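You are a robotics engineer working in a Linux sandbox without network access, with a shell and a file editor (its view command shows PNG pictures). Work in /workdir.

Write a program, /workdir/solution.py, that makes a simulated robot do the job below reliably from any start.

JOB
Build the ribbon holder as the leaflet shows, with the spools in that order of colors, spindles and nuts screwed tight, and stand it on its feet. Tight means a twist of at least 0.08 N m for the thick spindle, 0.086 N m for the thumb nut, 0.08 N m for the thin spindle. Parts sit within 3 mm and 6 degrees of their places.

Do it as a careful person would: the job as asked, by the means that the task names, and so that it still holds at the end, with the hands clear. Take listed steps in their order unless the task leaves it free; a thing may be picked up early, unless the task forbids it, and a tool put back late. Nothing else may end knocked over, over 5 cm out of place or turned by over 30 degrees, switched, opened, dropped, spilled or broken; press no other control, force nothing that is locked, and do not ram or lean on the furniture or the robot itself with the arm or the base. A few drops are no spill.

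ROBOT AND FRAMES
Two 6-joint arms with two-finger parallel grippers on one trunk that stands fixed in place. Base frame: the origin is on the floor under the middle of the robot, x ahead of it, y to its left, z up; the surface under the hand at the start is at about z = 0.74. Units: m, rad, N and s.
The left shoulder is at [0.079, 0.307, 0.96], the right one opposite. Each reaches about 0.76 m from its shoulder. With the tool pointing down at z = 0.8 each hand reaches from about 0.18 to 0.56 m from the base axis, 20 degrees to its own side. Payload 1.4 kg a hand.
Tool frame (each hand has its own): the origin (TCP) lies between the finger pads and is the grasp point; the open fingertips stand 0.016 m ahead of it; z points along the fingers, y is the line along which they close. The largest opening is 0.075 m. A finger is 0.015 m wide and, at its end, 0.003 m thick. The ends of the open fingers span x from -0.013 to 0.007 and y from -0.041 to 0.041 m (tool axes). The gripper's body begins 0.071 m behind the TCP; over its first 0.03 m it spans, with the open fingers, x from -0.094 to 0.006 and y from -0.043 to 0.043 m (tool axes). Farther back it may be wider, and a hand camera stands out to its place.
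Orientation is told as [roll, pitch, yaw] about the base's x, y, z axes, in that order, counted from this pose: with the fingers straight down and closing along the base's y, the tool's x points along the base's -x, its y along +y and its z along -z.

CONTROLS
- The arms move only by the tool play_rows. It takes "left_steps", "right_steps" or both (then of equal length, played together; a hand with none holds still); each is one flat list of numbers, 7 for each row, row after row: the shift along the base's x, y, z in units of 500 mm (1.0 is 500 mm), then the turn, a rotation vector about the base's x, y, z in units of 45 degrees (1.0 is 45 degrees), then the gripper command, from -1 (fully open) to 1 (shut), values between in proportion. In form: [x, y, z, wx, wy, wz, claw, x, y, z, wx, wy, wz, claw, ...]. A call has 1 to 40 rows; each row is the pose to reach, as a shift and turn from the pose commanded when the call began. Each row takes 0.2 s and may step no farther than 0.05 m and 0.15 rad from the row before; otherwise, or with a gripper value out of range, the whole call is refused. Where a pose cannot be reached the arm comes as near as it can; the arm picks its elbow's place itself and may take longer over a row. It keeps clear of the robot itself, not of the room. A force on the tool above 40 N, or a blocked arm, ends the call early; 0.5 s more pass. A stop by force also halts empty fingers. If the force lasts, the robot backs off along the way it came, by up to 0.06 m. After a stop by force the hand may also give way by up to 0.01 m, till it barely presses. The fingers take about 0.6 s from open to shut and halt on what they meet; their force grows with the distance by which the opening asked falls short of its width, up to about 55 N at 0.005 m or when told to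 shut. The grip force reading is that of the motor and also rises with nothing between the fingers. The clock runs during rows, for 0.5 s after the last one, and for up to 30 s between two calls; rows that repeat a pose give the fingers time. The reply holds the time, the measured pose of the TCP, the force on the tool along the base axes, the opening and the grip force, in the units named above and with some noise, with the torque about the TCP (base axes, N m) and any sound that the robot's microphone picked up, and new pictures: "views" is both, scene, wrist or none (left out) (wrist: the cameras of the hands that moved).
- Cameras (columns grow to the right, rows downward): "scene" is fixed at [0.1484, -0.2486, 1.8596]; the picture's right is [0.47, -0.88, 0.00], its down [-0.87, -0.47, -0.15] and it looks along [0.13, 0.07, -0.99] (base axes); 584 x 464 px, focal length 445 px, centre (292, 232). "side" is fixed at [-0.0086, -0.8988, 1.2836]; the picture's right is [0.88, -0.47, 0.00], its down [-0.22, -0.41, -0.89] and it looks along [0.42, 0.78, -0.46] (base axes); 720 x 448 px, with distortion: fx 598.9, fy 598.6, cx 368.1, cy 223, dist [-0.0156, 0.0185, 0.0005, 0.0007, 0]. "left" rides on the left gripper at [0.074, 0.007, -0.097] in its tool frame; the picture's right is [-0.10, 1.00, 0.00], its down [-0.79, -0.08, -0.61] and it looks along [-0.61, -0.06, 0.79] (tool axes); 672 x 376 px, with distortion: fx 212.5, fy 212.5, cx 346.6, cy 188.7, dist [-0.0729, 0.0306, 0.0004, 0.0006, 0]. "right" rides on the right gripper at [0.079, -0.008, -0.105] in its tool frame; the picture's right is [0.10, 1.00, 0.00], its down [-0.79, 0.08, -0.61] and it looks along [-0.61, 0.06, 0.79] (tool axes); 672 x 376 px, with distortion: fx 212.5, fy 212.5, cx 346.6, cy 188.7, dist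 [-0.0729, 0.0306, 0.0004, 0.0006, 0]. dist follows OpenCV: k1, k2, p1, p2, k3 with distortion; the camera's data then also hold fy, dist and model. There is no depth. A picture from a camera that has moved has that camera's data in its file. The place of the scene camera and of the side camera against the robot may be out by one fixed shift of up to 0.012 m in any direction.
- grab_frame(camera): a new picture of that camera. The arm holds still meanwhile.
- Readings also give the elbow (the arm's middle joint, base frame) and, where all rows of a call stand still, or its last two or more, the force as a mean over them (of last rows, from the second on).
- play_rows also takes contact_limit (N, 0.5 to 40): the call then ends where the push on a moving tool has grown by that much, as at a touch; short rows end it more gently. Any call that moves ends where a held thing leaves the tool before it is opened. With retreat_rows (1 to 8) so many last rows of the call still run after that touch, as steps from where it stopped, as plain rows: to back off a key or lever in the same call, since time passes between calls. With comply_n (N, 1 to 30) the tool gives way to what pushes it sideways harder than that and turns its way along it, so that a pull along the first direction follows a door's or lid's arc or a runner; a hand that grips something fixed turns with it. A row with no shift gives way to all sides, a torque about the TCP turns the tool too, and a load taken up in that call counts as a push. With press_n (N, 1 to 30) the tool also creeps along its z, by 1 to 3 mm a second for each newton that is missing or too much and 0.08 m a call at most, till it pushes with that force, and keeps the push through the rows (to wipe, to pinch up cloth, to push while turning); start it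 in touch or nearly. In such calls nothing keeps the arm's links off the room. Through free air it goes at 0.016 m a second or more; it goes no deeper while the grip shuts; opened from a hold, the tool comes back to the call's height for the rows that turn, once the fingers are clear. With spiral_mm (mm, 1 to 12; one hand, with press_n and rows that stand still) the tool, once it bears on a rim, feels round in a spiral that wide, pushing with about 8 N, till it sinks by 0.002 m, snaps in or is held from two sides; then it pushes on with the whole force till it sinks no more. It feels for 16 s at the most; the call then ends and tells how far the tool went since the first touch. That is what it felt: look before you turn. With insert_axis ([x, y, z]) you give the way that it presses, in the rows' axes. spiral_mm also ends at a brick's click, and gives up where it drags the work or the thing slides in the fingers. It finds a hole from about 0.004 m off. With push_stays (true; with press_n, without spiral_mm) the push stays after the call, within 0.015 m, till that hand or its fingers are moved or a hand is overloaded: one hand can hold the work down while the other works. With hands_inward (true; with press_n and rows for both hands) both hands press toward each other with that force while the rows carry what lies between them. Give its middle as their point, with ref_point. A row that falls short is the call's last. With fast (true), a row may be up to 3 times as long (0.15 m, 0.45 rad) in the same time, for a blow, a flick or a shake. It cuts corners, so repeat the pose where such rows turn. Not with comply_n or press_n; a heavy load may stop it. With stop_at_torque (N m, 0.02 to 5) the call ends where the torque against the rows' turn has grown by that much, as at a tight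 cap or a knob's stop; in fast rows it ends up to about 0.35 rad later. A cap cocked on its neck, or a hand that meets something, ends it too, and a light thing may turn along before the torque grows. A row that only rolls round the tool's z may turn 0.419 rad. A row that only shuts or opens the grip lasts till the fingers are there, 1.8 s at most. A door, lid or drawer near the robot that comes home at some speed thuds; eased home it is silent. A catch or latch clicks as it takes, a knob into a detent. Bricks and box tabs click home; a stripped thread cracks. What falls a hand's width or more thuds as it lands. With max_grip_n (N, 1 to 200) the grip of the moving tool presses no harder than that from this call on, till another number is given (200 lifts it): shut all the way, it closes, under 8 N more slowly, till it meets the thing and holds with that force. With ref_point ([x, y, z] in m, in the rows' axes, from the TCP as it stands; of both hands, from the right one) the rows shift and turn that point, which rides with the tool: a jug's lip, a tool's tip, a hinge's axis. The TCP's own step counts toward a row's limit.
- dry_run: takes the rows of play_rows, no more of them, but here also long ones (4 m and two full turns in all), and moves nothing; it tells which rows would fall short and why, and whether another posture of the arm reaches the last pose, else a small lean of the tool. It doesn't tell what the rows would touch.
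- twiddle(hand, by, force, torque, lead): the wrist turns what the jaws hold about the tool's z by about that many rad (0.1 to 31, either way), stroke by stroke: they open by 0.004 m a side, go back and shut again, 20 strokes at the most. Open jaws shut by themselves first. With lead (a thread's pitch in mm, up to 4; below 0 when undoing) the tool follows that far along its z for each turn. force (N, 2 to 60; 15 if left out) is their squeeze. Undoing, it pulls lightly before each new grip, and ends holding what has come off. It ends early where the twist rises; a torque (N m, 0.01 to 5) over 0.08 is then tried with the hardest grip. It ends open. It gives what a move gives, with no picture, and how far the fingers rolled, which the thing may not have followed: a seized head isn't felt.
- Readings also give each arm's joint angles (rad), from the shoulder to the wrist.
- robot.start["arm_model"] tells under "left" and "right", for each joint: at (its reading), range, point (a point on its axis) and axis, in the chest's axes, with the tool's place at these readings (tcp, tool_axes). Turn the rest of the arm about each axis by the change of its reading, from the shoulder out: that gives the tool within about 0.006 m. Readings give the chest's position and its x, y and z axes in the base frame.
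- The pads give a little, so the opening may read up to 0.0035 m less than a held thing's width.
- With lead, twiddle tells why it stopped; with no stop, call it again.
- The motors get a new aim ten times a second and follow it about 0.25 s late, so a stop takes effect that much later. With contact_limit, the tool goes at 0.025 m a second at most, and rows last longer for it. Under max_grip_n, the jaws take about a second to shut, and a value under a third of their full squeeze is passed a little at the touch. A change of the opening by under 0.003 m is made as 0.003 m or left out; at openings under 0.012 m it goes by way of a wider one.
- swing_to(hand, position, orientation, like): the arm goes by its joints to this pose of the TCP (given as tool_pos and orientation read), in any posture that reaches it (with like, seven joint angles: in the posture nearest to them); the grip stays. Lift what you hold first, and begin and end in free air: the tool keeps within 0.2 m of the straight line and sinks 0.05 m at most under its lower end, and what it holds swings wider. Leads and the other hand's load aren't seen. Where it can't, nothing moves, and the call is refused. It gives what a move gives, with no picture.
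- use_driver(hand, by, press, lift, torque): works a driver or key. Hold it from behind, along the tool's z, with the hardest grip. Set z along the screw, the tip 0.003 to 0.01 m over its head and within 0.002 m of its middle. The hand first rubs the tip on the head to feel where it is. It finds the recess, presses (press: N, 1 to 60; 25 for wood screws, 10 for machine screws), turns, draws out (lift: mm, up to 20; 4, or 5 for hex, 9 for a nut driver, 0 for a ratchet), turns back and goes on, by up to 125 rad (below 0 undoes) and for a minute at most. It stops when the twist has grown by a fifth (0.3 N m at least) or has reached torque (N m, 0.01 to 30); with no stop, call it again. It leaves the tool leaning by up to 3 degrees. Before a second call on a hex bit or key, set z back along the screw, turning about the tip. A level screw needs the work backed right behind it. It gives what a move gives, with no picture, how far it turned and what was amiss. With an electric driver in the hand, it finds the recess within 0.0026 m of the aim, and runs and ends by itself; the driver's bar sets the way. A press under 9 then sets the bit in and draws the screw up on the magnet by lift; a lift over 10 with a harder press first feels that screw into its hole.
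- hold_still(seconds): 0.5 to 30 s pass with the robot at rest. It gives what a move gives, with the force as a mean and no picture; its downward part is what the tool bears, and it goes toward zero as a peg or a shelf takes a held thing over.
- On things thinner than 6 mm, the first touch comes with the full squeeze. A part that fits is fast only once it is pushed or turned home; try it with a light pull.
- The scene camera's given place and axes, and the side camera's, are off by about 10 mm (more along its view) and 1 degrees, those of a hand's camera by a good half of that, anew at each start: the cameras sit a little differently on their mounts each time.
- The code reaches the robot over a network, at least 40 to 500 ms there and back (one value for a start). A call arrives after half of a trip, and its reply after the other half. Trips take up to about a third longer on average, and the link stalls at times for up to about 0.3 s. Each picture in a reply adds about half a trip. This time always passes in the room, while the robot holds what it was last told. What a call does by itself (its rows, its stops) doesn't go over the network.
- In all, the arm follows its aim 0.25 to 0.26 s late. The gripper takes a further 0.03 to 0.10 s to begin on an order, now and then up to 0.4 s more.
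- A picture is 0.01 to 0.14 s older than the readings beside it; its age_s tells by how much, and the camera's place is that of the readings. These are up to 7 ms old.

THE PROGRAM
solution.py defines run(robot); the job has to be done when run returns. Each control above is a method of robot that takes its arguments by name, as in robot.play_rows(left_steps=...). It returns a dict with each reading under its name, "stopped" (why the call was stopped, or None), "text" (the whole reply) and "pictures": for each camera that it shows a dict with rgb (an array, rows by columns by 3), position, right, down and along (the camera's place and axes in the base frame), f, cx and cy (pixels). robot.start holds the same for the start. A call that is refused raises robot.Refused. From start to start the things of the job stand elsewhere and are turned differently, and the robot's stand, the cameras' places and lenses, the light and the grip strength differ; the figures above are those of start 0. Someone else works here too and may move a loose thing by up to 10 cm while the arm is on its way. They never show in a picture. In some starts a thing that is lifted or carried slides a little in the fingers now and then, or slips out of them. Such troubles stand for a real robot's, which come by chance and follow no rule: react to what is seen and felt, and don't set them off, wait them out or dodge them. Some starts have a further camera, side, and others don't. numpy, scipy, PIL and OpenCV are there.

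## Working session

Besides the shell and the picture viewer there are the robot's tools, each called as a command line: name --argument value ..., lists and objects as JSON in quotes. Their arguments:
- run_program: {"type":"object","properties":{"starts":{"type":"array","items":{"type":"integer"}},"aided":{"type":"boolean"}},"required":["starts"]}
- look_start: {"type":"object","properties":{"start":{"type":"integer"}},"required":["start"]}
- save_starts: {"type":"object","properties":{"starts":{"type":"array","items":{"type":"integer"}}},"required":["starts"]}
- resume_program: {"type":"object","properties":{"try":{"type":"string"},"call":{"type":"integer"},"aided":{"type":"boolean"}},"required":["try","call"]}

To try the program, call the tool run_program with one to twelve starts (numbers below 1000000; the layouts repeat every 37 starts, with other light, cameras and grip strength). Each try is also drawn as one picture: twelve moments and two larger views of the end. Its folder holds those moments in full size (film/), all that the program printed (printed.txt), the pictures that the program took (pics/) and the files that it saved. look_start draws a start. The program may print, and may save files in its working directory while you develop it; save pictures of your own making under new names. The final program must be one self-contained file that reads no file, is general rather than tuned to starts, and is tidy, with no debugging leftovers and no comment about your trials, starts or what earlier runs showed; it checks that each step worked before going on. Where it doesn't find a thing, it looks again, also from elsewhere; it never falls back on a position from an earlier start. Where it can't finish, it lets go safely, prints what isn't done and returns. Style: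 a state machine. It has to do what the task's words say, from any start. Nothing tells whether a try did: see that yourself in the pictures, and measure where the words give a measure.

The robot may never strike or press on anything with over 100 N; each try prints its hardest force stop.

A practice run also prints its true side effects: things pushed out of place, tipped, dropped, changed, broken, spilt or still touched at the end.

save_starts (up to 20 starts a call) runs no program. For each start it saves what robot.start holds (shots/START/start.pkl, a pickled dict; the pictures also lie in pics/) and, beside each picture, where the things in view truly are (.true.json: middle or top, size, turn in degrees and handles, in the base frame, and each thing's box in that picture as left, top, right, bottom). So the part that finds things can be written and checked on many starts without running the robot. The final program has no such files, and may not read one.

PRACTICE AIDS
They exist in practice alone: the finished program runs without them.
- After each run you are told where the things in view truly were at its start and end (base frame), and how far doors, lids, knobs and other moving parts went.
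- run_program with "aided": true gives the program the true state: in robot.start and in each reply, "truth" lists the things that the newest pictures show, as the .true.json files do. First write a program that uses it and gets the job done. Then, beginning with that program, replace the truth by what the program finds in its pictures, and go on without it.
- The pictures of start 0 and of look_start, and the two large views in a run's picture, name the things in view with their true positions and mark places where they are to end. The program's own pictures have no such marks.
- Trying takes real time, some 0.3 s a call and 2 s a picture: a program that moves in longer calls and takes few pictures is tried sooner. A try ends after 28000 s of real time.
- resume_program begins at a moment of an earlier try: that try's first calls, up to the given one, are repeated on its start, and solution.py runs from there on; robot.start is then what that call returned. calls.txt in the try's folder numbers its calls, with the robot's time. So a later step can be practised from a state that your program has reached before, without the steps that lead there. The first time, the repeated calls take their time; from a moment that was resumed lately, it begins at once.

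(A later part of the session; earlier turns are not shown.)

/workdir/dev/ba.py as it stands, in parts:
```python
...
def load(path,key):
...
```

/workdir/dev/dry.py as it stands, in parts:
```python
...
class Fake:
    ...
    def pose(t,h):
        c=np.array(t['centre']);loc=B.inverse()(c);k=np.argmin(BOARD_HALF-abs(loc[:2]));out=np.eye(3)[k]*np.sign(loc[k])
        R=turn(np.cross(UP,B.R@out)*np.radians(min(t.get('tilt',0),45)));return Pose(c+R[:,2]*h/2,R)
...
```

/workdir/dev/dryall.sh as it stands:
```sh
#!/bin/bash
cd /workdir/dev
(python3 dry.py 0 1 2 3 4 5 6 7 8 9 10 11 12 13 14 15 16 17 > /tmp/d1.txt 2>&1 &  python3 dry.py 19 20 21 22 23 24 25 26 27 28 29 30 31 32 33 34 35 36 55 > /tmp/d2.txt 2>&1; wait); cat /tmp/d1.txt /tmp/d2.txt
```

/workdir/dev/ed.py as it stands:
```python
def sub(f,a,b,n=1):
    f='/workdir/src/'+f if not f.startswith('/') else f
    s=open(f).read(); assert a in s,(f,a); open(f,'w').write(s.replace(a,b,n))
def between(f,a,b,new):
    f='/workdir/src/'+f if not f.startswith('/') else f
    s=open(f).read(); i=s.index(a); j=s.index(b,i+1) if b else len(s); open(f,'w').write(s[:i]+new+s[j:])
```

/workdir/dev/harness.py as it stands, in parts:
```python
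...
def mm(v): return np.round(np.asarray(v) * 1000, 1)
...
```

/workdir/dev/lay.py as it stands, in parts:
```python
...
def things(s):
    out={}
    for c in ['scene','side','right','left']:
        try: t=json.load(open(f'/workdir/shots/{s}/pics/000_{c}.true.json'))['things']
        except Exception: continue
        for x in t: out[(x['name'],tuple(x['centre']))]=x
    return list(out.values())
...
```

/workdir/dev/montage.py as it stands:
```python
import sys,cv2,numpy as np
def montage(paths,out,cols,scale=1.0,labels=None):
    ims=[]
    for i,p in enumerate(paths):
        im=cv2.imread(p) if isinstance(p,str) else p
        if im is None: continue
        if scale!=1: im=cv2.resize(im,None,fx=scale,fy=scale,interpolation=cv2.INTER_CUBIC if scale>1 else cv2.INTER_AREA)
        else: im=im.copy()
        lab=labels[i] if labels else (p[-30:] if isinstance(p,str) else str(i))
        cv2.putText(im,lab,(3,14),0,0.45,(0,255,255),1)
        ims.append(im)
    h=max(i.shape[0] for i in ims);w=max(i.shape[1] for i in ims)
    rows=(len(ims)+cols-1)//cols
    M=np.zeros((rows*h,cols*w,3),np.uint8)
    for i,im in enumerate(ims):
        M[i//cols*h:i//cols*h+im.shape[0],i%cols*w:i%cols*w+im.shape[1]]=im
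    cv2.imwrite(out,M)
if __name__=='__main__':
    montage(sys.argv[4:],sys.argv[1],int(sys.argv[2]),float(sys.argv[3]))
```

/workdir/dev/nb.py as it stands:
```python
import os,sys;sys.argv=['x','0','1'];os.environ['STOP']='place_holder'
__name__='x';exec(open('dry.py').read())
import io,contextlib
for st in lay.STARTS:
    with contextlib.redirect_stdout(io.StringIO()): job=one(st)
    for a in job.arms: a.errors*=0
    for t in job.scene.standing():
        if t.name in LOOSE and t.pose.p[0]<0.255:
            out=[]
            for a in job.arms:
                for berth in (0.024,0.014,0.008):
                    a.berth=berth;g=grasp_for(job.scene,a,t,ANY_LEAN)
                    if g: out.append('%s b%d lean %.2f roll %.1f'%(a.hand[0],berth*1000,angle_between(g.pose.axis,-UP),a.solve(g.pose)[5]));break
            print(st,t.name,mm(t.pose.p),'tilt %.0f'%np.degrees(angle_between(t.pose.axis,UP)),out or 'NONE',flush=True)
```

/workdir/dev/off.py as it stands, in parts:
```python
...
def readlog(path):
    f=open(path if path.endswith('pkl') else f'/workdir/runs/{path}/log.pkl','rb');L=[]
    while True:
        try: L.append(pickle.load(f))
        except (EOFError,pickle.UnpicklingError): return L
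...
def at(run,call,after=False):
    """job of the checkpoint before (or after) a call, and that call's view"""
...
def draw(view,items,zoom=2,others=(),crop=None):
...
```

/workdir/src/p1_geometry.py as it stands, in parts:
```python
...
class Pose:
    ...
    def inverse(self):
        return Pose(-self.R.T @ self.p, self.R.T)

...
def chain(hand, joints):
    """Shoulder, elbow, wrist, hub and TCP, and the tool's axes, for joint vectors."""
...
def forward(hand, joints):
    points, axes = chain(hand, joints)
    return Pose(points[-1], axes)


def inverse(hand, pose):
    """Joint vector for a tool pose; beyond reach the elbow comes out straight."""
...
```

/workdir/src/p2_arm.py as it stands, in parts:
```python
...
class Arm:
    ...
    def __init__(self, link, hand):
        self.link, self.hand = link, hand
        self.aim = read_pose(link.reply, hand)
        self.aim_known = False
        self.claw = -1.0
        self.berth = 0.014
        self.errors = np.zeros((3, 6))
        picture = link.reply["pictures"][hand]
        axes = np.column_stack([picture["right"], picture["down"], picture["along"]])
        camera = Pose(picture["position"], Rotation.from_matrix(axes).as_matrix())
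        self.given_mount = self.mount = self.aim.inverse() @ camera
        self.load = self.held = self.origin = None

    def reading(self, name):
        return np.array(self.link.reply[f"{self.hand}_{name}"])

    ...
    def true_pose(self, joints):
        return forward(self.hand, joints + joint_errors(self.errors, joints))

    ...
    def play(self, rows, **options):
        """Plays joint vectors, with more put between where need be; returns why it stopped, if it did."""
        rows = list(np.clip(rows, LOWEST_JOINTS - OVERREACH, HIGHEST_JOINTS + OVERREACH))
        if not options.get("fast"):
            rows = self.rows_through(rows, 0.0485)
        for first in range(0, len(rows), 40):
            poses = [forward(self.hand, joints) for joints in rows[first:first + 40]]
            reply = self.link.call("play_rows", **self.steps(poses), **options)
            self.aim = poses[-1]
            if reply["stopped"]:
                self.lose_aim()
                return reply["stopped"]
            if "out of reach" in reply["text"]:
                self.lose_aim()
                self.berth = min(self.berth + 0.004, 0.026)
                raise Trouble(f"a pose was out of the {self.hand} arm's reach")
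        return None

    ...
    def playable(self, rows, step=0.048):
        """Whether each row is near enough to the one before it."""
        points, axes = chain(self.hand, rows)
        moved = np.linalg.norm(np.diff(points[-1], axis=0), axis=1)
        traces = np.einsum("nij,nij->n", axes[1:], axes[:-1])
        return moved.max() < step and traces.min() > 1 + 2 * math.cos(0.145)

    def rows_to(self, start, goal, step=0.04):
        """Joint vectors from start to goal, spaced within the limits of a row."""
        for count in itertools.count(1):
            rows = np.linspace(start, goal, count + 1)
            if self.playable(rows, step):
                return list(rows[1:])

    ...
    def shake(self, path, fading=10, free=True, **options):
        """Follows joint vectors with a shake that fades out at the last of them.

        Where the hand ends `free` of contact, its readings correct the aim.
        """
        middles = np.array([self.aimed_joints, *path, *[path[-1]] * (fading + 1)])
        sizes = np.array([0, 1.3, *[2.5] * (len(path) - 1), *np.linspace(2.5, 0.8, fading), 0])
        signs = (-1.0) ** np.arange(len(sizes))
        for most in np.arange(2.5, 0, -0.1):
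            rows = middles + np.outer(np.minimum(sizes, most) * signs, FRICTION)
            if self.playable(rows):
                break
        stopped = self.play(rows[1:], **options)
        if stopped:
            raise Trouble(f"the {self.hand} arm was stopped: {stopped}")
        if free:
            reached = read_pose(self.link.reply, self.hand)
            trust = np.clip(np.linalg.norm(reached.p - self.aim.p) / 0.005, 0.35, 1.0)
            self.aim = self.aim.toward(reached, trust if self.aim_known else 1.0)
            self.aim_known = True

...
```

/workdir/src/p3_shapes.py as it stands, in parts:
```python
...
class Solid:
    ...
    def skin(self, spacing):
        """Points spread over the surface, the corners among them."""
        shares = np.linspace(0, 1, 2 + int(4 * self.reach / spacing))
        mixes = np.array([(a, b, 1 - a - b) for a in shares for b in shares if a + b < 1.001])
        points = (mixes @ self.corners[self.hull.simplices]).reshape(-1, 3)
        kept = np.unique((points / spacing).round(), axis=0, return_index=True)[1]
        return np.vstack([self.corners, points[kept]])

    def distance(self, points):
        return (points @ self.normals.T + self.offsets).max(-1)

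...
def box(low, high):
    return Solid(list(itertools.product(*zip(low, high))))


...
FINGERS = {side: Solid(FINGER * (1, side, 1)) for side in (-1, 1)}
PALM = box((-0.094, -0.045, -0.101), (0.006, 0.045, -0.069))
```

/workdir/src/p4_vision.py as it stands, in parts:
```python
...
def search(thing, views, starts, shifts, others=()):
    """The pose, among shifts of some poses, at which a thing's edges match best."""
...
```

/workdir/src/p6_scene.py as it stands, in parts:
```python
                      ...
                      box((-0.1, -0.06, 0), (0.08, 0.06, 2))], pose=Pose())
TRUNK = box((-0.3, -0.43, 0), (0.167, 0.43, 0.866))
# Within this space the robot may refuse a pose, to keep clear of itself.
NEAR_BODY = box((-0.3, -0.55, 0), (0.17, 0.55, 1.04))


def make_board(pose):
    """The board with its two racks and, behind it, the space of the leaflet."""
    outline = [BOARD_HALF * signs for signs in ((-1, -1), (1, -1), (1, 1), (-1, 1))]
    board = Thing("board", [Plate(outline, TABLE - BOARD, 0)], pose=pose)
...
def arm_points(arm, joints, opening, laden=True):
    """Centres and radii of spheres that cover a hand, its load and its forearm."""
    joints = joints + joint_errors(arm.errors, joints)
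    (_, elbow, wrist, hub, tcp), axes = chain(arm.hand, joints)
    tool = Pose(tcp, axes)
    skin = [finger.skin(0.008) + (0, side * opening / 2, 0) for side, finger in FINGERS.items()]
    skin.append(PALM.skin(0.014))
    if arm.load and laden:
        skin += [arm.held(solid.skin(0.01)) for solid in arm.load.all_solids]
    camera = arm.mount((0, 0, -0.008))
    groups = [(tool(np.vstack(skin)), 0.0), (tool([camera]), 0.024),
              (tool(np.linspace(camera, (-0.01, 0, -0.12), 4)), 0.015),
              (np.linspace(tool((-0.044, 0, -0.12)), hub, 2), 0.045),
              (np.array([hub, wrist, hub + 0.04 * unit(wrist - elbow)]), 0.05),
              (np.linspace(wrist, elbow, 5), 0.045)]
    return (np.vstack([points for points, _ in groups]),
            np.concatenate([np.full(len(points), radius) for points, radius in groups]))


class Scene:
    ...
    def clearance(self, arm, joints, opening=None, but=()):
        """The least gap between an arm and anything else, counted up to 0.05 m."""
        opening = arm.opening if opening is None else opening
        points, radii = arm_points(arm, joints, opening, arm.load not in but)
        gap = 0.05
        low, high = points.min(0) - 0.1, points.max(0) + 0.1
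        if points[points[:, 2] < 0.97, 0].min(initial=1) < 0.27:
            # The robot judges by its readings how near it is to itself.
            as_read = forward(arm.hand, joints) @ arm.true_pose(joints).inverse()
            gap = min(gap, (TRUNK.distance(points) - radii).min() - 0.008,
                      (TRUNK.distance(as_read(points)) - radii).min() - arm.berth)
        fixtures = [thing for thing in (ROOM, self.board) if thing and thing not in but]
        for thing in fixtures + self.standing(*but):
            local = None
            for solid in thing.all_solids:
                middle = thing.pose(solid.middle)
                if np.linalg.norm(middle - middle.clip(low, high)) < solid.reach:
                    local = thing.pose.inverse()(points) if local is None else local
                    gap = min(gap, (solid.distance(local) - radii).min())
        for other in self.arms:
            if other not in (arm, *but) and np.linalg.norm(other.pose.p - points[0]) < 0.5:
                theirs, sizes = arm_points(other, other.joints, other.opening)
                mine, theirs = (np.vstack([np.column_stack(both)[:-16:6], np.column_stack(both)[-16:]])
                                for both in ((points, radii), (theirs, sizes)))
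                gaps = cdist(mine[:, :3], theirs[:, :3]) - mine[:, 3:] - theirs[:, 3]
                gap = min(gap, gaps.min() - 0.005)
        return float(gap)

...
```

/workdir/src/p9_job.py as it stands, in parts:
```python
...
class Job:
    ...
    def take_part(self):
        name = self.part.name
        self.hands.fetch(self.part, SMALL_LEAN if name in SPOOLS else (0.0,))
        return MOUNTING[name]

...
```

```bash
cd /workdir/dev; cut -c1-260 ../runs/036_start0/notes.txt; cat /tmp/nb.txt
```

```text
RESUMED /workdir/runs/034_start0/ck/0494_lay_on_01388.8_0.432_0.442.pkl 494
  [499] locate l threaded panel True [497.8 -25.9 760.4] yaw -99.3 tilt [-0.1  1.1] 0.77/227 0.78/227 TRUE [508 -24 755] y171.0 t0
  [499] studs [500.2 -25.8 888.4] yaw -99.4 tilt [-0.1  1.1] vs [ 0.  -0.2  0. ] eye [-57.2 -71.  194.9] 0.73/44
   [502] SAYS ['taken']
  [502] watch [504.8 -25.4 918.9] yaw -103.6 tilt [-1.   2.5] off [2.6 1.4 1.5] 0.79/150 threaded  [508 -24 755] y171.0 t0 | plain end [513 -24 913] y-13.0 t179
   [504] SAYS ['taken']
  [504] watch [501.5 -25.2 914.2] yaw -99.4 tilt [0.1 1.8] off [-0.5  0.4  0.8] 0.77/149 threaded  [508 -24 755] y171.0 t0 | plain end [510 -24 908] y-9.0 t178
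  [506] sink 12.2 [  0.3  -0.7 -12.2]
   [507] SAYS ['taken']
  [507] watch [500.  -25.9 888.2] yaw -99.0 tilt [-0.1  0.7] off [-0.5  0.6 -0.1] 0.81/128 threaded  [508 -24 755] y171.0 t0 | plain end [509 -25 882] y-9.0 t179
   [509] SAYS ['taken']
  [509] watch [500.7 -26.1 877.5] yaw -98.8 tilt [ 0.1 -0. ] off [0.2 0.1 1. ] 0.78/136 threaded  [508 -24 755] y171.0 t0 | plain end [509 -25 872] y-8.0 t178
  [511] let go t 1429.1 [494.5 -65.7 868.8] yaw 175.4 tilt [-87.8   7.1] roll 101.9 aim-p [ 0.4  0.1 -1.9] open 21.8 F [-0.5  1.2 -0.5] Mz 0.0
=== call 512 time 1431.2 cpu 5 NEXT check_part ['plain panel']
  [517] locate r threaded panel True [498.4 -26.6 760.4] yaw -97.8 tilt [ 0.4 -0.1] 0.78/60 0.78/60 TRUE [508 -24 755] y171.0 t0
  [517] height plain panel 1.1 0.59/127
=== call 517 time 1450.3 cpu 8 NEXT place_holder ['nut 1']
0 purple [240. 266. 767.] tilt 22 ['l b24 lean 0.52 roll -0.1', 'r b14 lean 0.53 roll 1.8']
4 nut 2 [ 230. -160.  757.] tilt 41 NONE
5 teal [245. 169. 767.] tilt 21 ['l b24 lean 0.55 roll -0.4', 'r b24 lean 0.55 roll -1.9']
6 orange [238.  71. 767.] tilt 17 ['l b24 lean 0.60 roll -0.5', 'r b24 lean 0.62 roll 1.0']
6 blue [249. 384. 766.] tilt 19 ['l b24 lean 0.57 roll 0.2']
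7 orange [192. 378. 766.] tilt 16 ['l b8 lean 0.47 roll 0.3']
7 nut 1 [241. -97. 765.] tilt 0 ['l b24 lean 0.50 roll -1.7', 'r b24 lean 0.00 roll -0.4']
15 pink [239. 360. 769.] tilt 0 ['l b24 lean 0.39 roll -0.4']
16 pink [238. -55. 769.] tilt 0 ['l b24 lean 0.50 roll -1.6', 'r b24 lean 0.39 roll -0.1']
16 purple [243. 270. 769.] tilt 0 ['l b24 lean 0.39 roll -0.8', 'r b14 lean 0.50 roll -0.3']
17 pink [242. 342. 769.] tilt 0 ['l b24 lean 0.26 roll -0.7']
20 teal [233.   1. 767.] tilt 20 ['l b14 lean 0.40 roll -0.8', 'r b14 lean 0.41 roll 1.0']
21 purple [247. 337. 766.] tilt 16 ['l b24 lean 0.67 roll 0.2']
22 orange [231. 226. 765.] tilt 13 ['l b24 lean 0.67 roll -0.2', 'r b14 lean 0.46 roll 1.9']
22 teal [235. 477. 766.] tilt 15 ['l b24 lean 0.21 roll 1.0']
24 blue [207. 428. 769.] tilt 0 ['l b14 lean 0.50 roll 0.1']
24 teal [211. 183. 769.] tilt 0 ['l b24 lean 0.75 roll -0.3', 'r b8 lean 0.39 roll 1.6']
24 nut 1 [ 191. -185.  760.] tilt 45 NONE
27 red [ 197. -127.  780.] tilt 17 ['l b8 lean 0.47 roll -1.2', 'r b14 lean 0.45 roll 0.6']
27 blue [238. 222. 769.] tilt 0 ['l b24 lean 0.39 roll -1.0', 'r b24 lean 0.60 roll 1.8']
27 purple [232.  75. 769.] tilt 0 ['l b24 lean 0.60 roll -0.9', 'r b24 lean 0.60 roll 1.6']
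31 red [246. 497. 778.] tilt 13 ['l b24 lean 0.10 roll 0.7']
31 pink [248.  64. 767.] tilt 17 ['l b24 lean 0.60 roll -0.5', 'r b24 lean 0.65 roll 1.2']
31 nut 2 [ 236. -334.  756.] tilt 0 NONE
32 teal [192.  28. 766.] tilt 16 ['l b8 lean 0.47 roll -0.8', 'r b8 lean 0.47 roll 0.9']
32 orange [240. -54. 769.] tilt 0 ['l b24 lean 0.39 roll -1.9', 'r b24 lean 0.39 roll -0.1']
55 orange [205. -11. 769.] tilt 0 ['l b14 lean 0.50 roll -0.8', 'r b14 lean 0.50 roll 0.8']
55 purple [245. 264. 769.] tilt 0 ['l b24 lean 0.13 roll 0.9', 'r b24 lean 0.50 roll -0.3']
```

```bash
cd /workdir/dev; grep -n -B6 "40 N" ../runs/033_start44/notes.txt | cut -c1-330 | head -20; cat > t2.py <<'E'
from off import *
import re
run='033_start44';c=int(re.search(r'\[(\d+)\] TROUBLE take_part[^\n]*40 N',open(f'../runs/{run}/notes.txt').read())[1])
for k in (c-1,c):
    job,v=at(run,k);a=job.right;a.load=None
    pts,rad=arm_points(a,a.joints,a.opening);T=forward('right',a.joints)@a.pose.inverse()
    d=TRUNK.distance(pts)-rad;i=d.argmin();print(k,'est gap',mm(d.min()),'at',mm(pts[i]),'tool',mm(a.pose.inverse()(pts[i])),'read gap',mm((TRUNK.distance(T(pts))-rad).min()),a.reading('wrist_force'))
job,v=at(run,c-1);cv2.imwrite('/tmp/a.png',draw(v,[],2)) if v else print('no view')
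E
python3 t2.py
```

```text
146-=== call 289 time 763.5 cpu 65 NEXT check_part ['rail']
147-  [292] locate r threaded panel True [327.  -60.9 761.3] yaw 22.6 tilt [0.4 0.4] 0.83/292 TRUE [332 -65 755] y-68.0 t0
148-  [292] height rail 2.8 0.88/91
149-=== call 292 time 768.8 cpu 66 NEXT place_holder ['pink']
150-=== call 292 time 768.8 cpu 66 NEXT take_part ['pink']
151-  [310] locate r pink True [262.2  67.7 769. ] yaw 0.0 tilt [0. 0.]  TRUE [270  63 759] y-109.0 t0
152:   [314] SAYS ["right hand out of reach, approached as far as the arm can: row 8 (row 8: the arm would meet the robot's body; short by 0.004 m and 0.017 rad)", 'stops so far: 1, the hardest at 40 N', 'stopped in row 9 (right hand): the force on the tool passed its limit at 40 N (the readings are from after the stop); the com
153:!!! [314] TROUBLE take_part ['pink'] the right arm was stopped: stopped in row 9 (right hand): the force on the tool passed its limit at 40 N (the readings are from after the stop); the commanded pose is now the measured one
154-=== call 314 time 780.6 cpu 67 NEXT recover ['pink']
155:   [315] SAYS ["right hand out of reach, approached as far as the arm can: row 2 (row 2: the arm would meet the robot's body; short by 0.008 m and 0.052 rad)", 'stops so far: 1, the hardest at 40 N']
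156-=== call 315 time 781.6 cpu 67 NEXT place_holder ['pink']
157-=== call 315 time 781.6 cpu 67 NEXT take_part ['pink']
158:   [331] SAYS ['stops so far: 1, the hardest at 40 N']
159:   [332] SAYS ['stops so far: 1, the hardest at 40 N']
160:   [333] SAYS ['stops so far: 1, the hardest at 40 N']
161-  [333] locate r pink True [261.4  67.6 769. ] yaw 0.0 tilt [0. 0.]  TRUE [270  63 759] y-109.0 t0
162:   [336] SAYS ['stops so far: 1, the hardest at 40 N']
163:   [337] SAYS ['stops so far: 1, the hardest at 40 N']
164-  [337] grip r pink t 794.5 [263.6  69.3 773.3] yaw 0.1 tilt [ 0.2 -0.1] roll -110.3 aim-p [ 0.7 -1.2 -1.2] open 47.8 F [ 1.  -0.6 -0.5] Mz -0.01
165:   [338] SAYS ['stops so far: 1, the hardest at 40 N']
313 est gap 14.7 at [181.6 111.3 880.7] tool [-83.8 -46.2 -53.8] read gap 16.3 [-1.  -1.7 -0.8]
314 est gap -1.4 at [165.6 113.4 834.6] tool [-94. -45. -69.] read gap -0.6 [0.1 0.3 0.4]
no view
```

```bash
cd /workdir/dev; cat > t2.py <<'E'
from off import *
import re
for run in ('033_start69','033_start55','033_start44','033_start42'):
    L=readlog(run);n=0
    for i,(name,k,r) in enumerate(L):
        if name=='play_rows' and 'out of reach' in r.get('text',''):
            n+=1
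            if n<4:
                rows=len([v for kk,v in k.items() if 'steps' in kk][0])//7
                print(run,i,rows,'dt %.1f'%(r['time_s']-[x[2]['time_s'] for x in L[:i] if 'time_s' in x[2]][-1]),[l[:260] for l in r['text'].split('\n') if 'reach' in l or 'played' in l],r['stopped'])
E
python3 t2.py
```

```text
033_start69 477 19 dt 2.3 ["right hand out of reach, approached as far as the arm can: row 4 (row 4: the arm would meet the robot's body; short by 0.013 m and 0.07 rad)"] None
033_start69 478 20 dt 1.2 ["right hand out of reach, approached as far as the arm can: row 2 (row 2: the arm would meet the robot's body; short by 0.016 m and 0.087 rad)"] None
033_start69 495 19 dt 2.2 ["right hand out of reach, approached as far as the arm can: row 4 (row 4: the arm would meet the robot's body; short by 0.015 m and 0.07 rad)"] None
033_start55 732 19 dt 2.7 ["right hand out of reach, approached as far as the arm can: row 4 (row 4: the arm would meet the robot's body; short by 0.004 m and 0.017 rad)"] None
033_start55 733 17 dt 1.5 ["right hand out of reach, approached as far as the arm can: row 2 (row 2: the arm would meet the robot's body; short by 0.023 m and 0.07 rad)"] None
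033_start55 735 8 dt 1.2 ["right hand out of reach, approached as far as the arm can: row 2 (row 2: the arm would meet the robot's body; short by 0.003 m and 0.017 rad)"] None
033_start44 314 19 dt 3.2 ["right hand out of reach, approached as far as the arm can: row 8 (row 8: the arm would meet the robot's body; short by 0.004 m and 0.017 rad)"] stopped in row 9 (right hand): the force on the tool passed its limit at 40 N (the readings are from after the stop); the commanded pose is now the measured one
033_start44 315 8 dt 1.0 ["right hand out of reach, approached as far as the arm can: row 2 (row 2: the arm would meet the robot's body; short by 0.008 m and 0.052 rad)"] None
```

```bash
cd /workdir/dev; cat > e1.py <<'E'
from ed import *
between('p6_scene.py','''        if points[points[:, 2] < 0.97, 0]''','''        fixtures = [''','''        if points[points[:, 2] < 0.97, 0].min(initial=1) < 0.27:
            # The robot judges by its readings how near it is to itself.
            as_read = forward(arm.hand, joints) @ arm.true_pose(joints).inverse()
            berth = arm.berth + np.interp(points[:, 2], (0.775, 0.825), (0.002, 0.015))
            gap = min(gap, *((TRUNK.distance(each) - radii - berth).min() for each in (points, as_read(points))))
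''')
sub('p6_scene.py','''TRUNK = box((-0.3, -0.43, 0), (0.167, 0.43, 0.866))
''','')
s=open('/workdir/src/p3_shapes.py').read()
open('/workdir/src/p3_shapes.py','w').write(s+'''TRUNK = box((-0.3, -0.43, 0), (0.167, 0.43, 0.866))


def hand_skin(opening):
    """Points spread over the fingers and the palm, in the tool's frame."""
    fingers = [finger.skin(0.008) + (0, side * opening / 2, 0) for side, finger in FINGERS.items()]
    return np.vstack([*fingers, PALM.skin(0.014)])
''')
sub('p6_scene.py','''    skin = [finger.skin(0.008) + (0, side * opening / 2, 0) for side, finger in FINGERS.items()]
    skin.append(PALM.skin(0.014))
''','''    skin = [hand_skin(opening)]
''')
sub('p2_arm.py','self.berth = 0.014','self.berth = 0.0')
sub('p2_arm.py','min(self.berth + 0.004, 0.026)','min(self.berth + 0.002, 0.008)')
sub('p2_arm.py','''            if self.playable(rows):
                break
        stopped''','''            if self.playable(rows) and self.clears_trunk(rows[1:]):
                break
        stopped''')
sub('p2_arm.py','''    def rows_to(''','''    def clears_trunk(self, rows):
        (*_, tcps), axes = chain(self.hand, rows)
        near = tcps[:, 0] < 0.32
        points = hand_skin(self.opening) @ axes[near].transpose(0, 2, 1) + tcps[near, None]
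        return TRUNK.distance(points).min(initial=1) > 0.003

    def rows_to(''')
sub('p2_arm.py','for most in np.arange(2.5, 0, -0.1):','for most in np.arange(2.5, 0, -0.15):')
E
python3 e1.py; sed -i 's/for berth in (0.024,0.014,0.008)/for berth in (0.012,0.008,0.004,0)/; s/t.pose.p\[0\]<0.255/t.pose.p[0]<0.237/; s/in lay.STARTS/in (4,7,20,22,24,27,32,55)/' nb.py; python3 nb.py; nohup ./dryall.sh > /tmp/dall.txt 2>&1 &
```

```text
4 nut 2 [ 230. -160.  757.] tilt 41 NONE
7 orange [192. 378. 766.] tilt 16 ['l b4 lean 0.62 roll 0.2']
20 teal [233.   1. 767.] tilt 20 ['l b4 lean 0.55 roll -0.7', 'r b4 lean 0.56 roll 0.9']
22 orange [231. 226. 765.] tilt 13 ['l b12 lean 0.67 roll -0.2', 'r b0 lean 0.61 roll 1.8']
22 teal [235. 477. 766.] tilt 15 ['l b12 lean 0.21 roll 1.0']
24 blue [207. 428. 769.] tilt 0 ['l b12 lean 0.75 roll 0.1']
24 teal [211. 183. 769.] tilt 0 ['l b12 lean 0.75 roll -0.3', 'r b8 lean 0.75 roll 1.5']
24 nut 1 [ 191. -185.  760.] tilt 45 NONE
27 red [ 197. -127.  780.] tilt 17 ['l b4 lean 0.47 roll -1.2', 'r b12 lean 0.45 roll 0.6']
27 purple [232.  75. 769.] tilt 0 ['l b12 lean 0.60 roll -1.2', 'r b12 lean 0.75 roll 1.5']
32 teal [192.  28. 766.] tilt 16 ['l b4 lean 0.62 roll -0.7', 'r b4 lean 0.62 roll 0.8']
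55 orange [205. -11. 769.] tilt 0 ['l b4 lean 0.50 roll -1.0', 'r b4 lean 0.50 roll 0.8']
```

```bash
cd /workdir/dev; cat lay.py; python3 -c "
import lay
for st in (24,19,8,3,4):
    print(st,[(t['centre'],t['yaw'],t.get('tilt'),t.get('size')) for t in lay.things(st) if t['name']=='thumb nut'],[(t['centre'],t['yaw']) for t in lay.things(st) if 'board' in t['name']])
"; ls ../shots/24/ ../shots/24/pics; python3 - <<'E'
import cv2,json,glob,numpy as np
ims=[]
for f in sorted(glob.glob('/workdir/shots/24/pics/*.png')):
    im=cv2.imread(f);T=json.load(open(f.replace('.png','.true.json')));T=T if isinstance(T,list) else T.get('things',T)
    for t in T:
        if t['name']=='thumb nut' and t['centre'][0]<0.22:
            b=[v for k,v in t.items() if 'box' in k][0];c=int((b[0]+b[2])/2),int((b[1]+b[3])/2);im=np.pad(im,((50,50),(50,50),(0,0)))[c[1]:c[1]+100,c[0]:c[0]+100];ims.append(cv2.resize(im,None,fx=5,fy=5,interpolation=cv2.INTER_CUBIC));print(f,b)
cv2.imwrite('/tmp/a.png',np.hstack(ims))
E
```

```text
import json,glob,pickle,numpy as np
def things(s):
    out={}
    for c in ['scene','side','right','left']:
        try: t=json.load(open(f'/workdir/shots/{s}/pics/000_{c}.true.json'))['things']
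        except Exception: continue
        for x in t: out[(x['name'],tuple(x['centre']))]=x
    return list(out.values())
STARTS=sorted(int(p.split('/')[-1]) for p in glob.glob('/workdir/shots/*'))
if __name__=='__main__':
  for s in STARTS:
    T=things(s); st=pickle.load(open(f'/workdir/shots/{s}/start.pkl','rb'))
    g=lambda n:[t for t in T if t['name']==n]
    def f(n):
        a=g(n); return (a[0]['centre'],a[0]['yaw']) if a else None
    print(s,len(T),'side' in st['pictures'],f('ribbon holder project board'),f('threaded end panel'),f('plain end panel'),f('thick spindle'), st['chest position'])
24 [([0.197, -0.185, 0.754], 92.0, 90, [0.028, 0.028, 0.016]), ([0.534, 0.099, 0.757], 90.0, 0, [0.028, 0.028, 0.016])] [([0.399, 0.093, 0.752], -90.0)]
19 [([0.406, -0.49, 0.75], 163.0, 14, [0.028, 0.028, 0.016]), ([0.348, 0.036, 0.757], -72.0, 0, [0.028, 0.028, 0.016])] [([0.534, -0.044, 0.752], -91.0)]
8 [([0.469, -0.379, 0.752], -20.0, 43, [0.028, 0.028, 0.016]), ([0.336, -0.052, 0.748], 17.0, 0, [0.028, 0.028, 0.016])] [([0.552, 0.068, 0.752], -91.0)]
3 [([0.422, -0.228, 0.757], -26.0, 0, [0.028, 0.028, 0.016]), ([0.291, -0.237, 0.751], 126.0, 42, [0.028, 0.028, 0.016])] [([0.495, 0.088, 0.752], -91.0)]
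4 [([0.294, 0.103, 0.757], -17.0, 0, [0.028, 0.028, 0.016]), ([0.235, -0.16, 0.751], 103.0, 41, [0.028, 0.028, 0.016])] [([0.423, 0.037, 0.752], -86.0)]
../shots/24/:
pics
start.pkl

../shots/24/pics:
000_left.json
000_left.png
000_left.true.json
000_right.json
000_right.png
000_right.true.json
000_scene.json
000_scene.png
000_scene.true.json
000_side.json
000_side.png
000_side.true.jsonTraceback (most recent call last):
  File "<stdin>", line 7, in <module>
cv2.error: OpenCV(4.12.0) /io/opencv/modules/imgproc/src/resize.cpp:4208: error: (-215:Assertion failed) !ssize.empty() in function 'resize'
```

View /tmp/a.png

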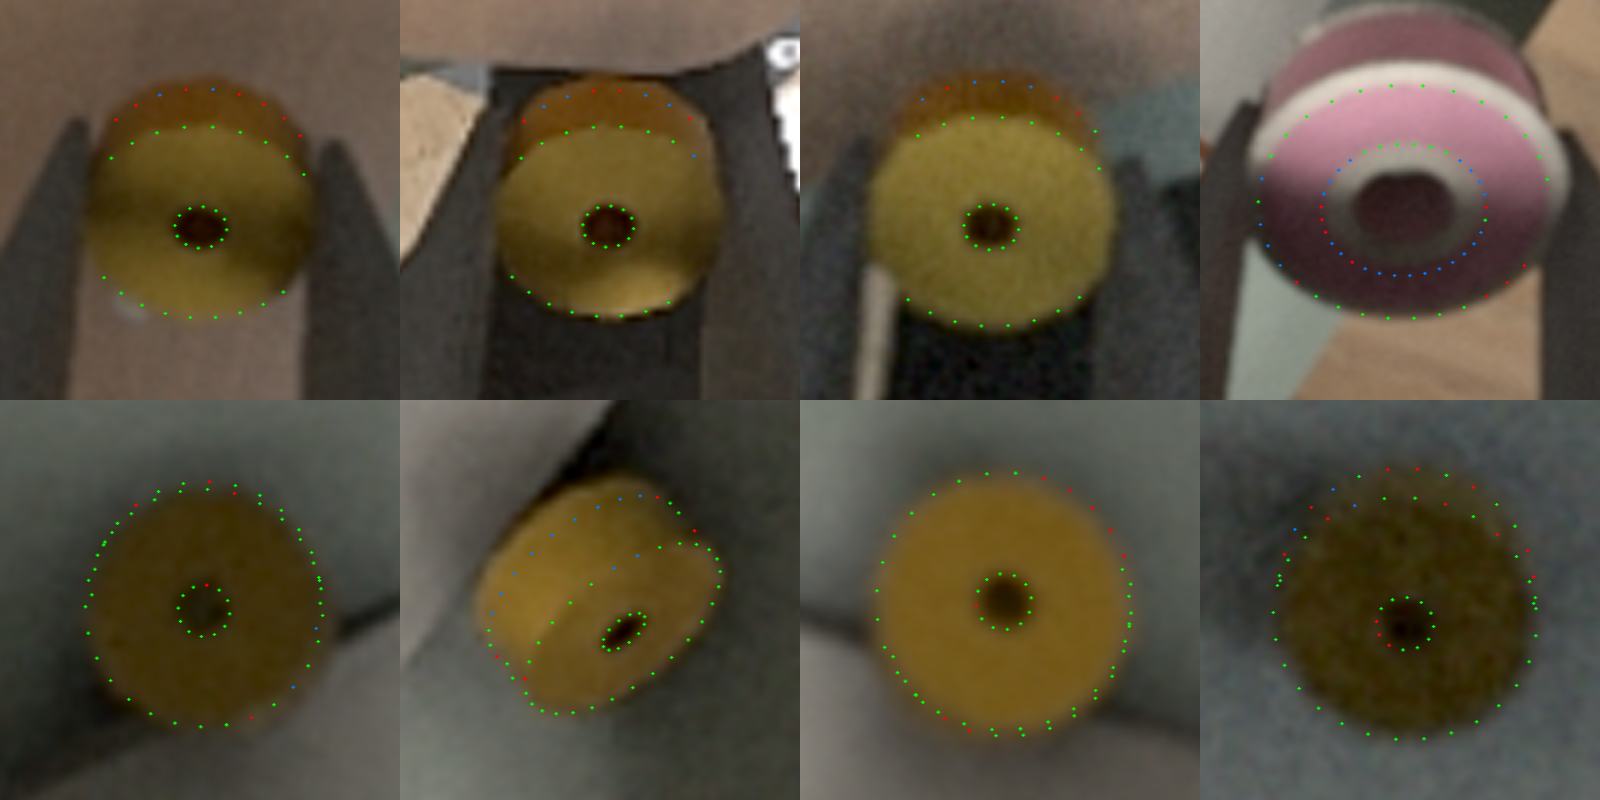

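```bash
cd /workdir; cat /tmp/dall.txt 2>/dev/null | tail -80; echo ---; tail -5 /tmp/d1.txt; echo ---; tail -5 /tmp/d2.txt; ps aux | grep dry | head; wc -l src/p*.py
```

```text
---
---
agent     8682  0.0  0.1   5260  4144 ?        S    12:01   0:00 /bin/bash ./dryall.sh
agent     8686  0.0  0.0   5260  1928 ?        S    12:01   0:00 /bin/bash ./dryall.sh
agent     8730  0.0  0.0   4320  2656 ?        S    12:02   0:00 grep dry
   205 src/p1_geometry.py
   240 src/p2_arm.py
   222 src/p3_shapes.py
   313 src/p4_vision.py
    97 src/p5_calibration.py
   160 src/p6_scene.py
   131 src/p7_survey.py
   179 src/p8a_planning.py
   227 src/p8b_eyes.py
   389 src/p8c_hands.py
   432 src/p9_job.py
  2595 total
```

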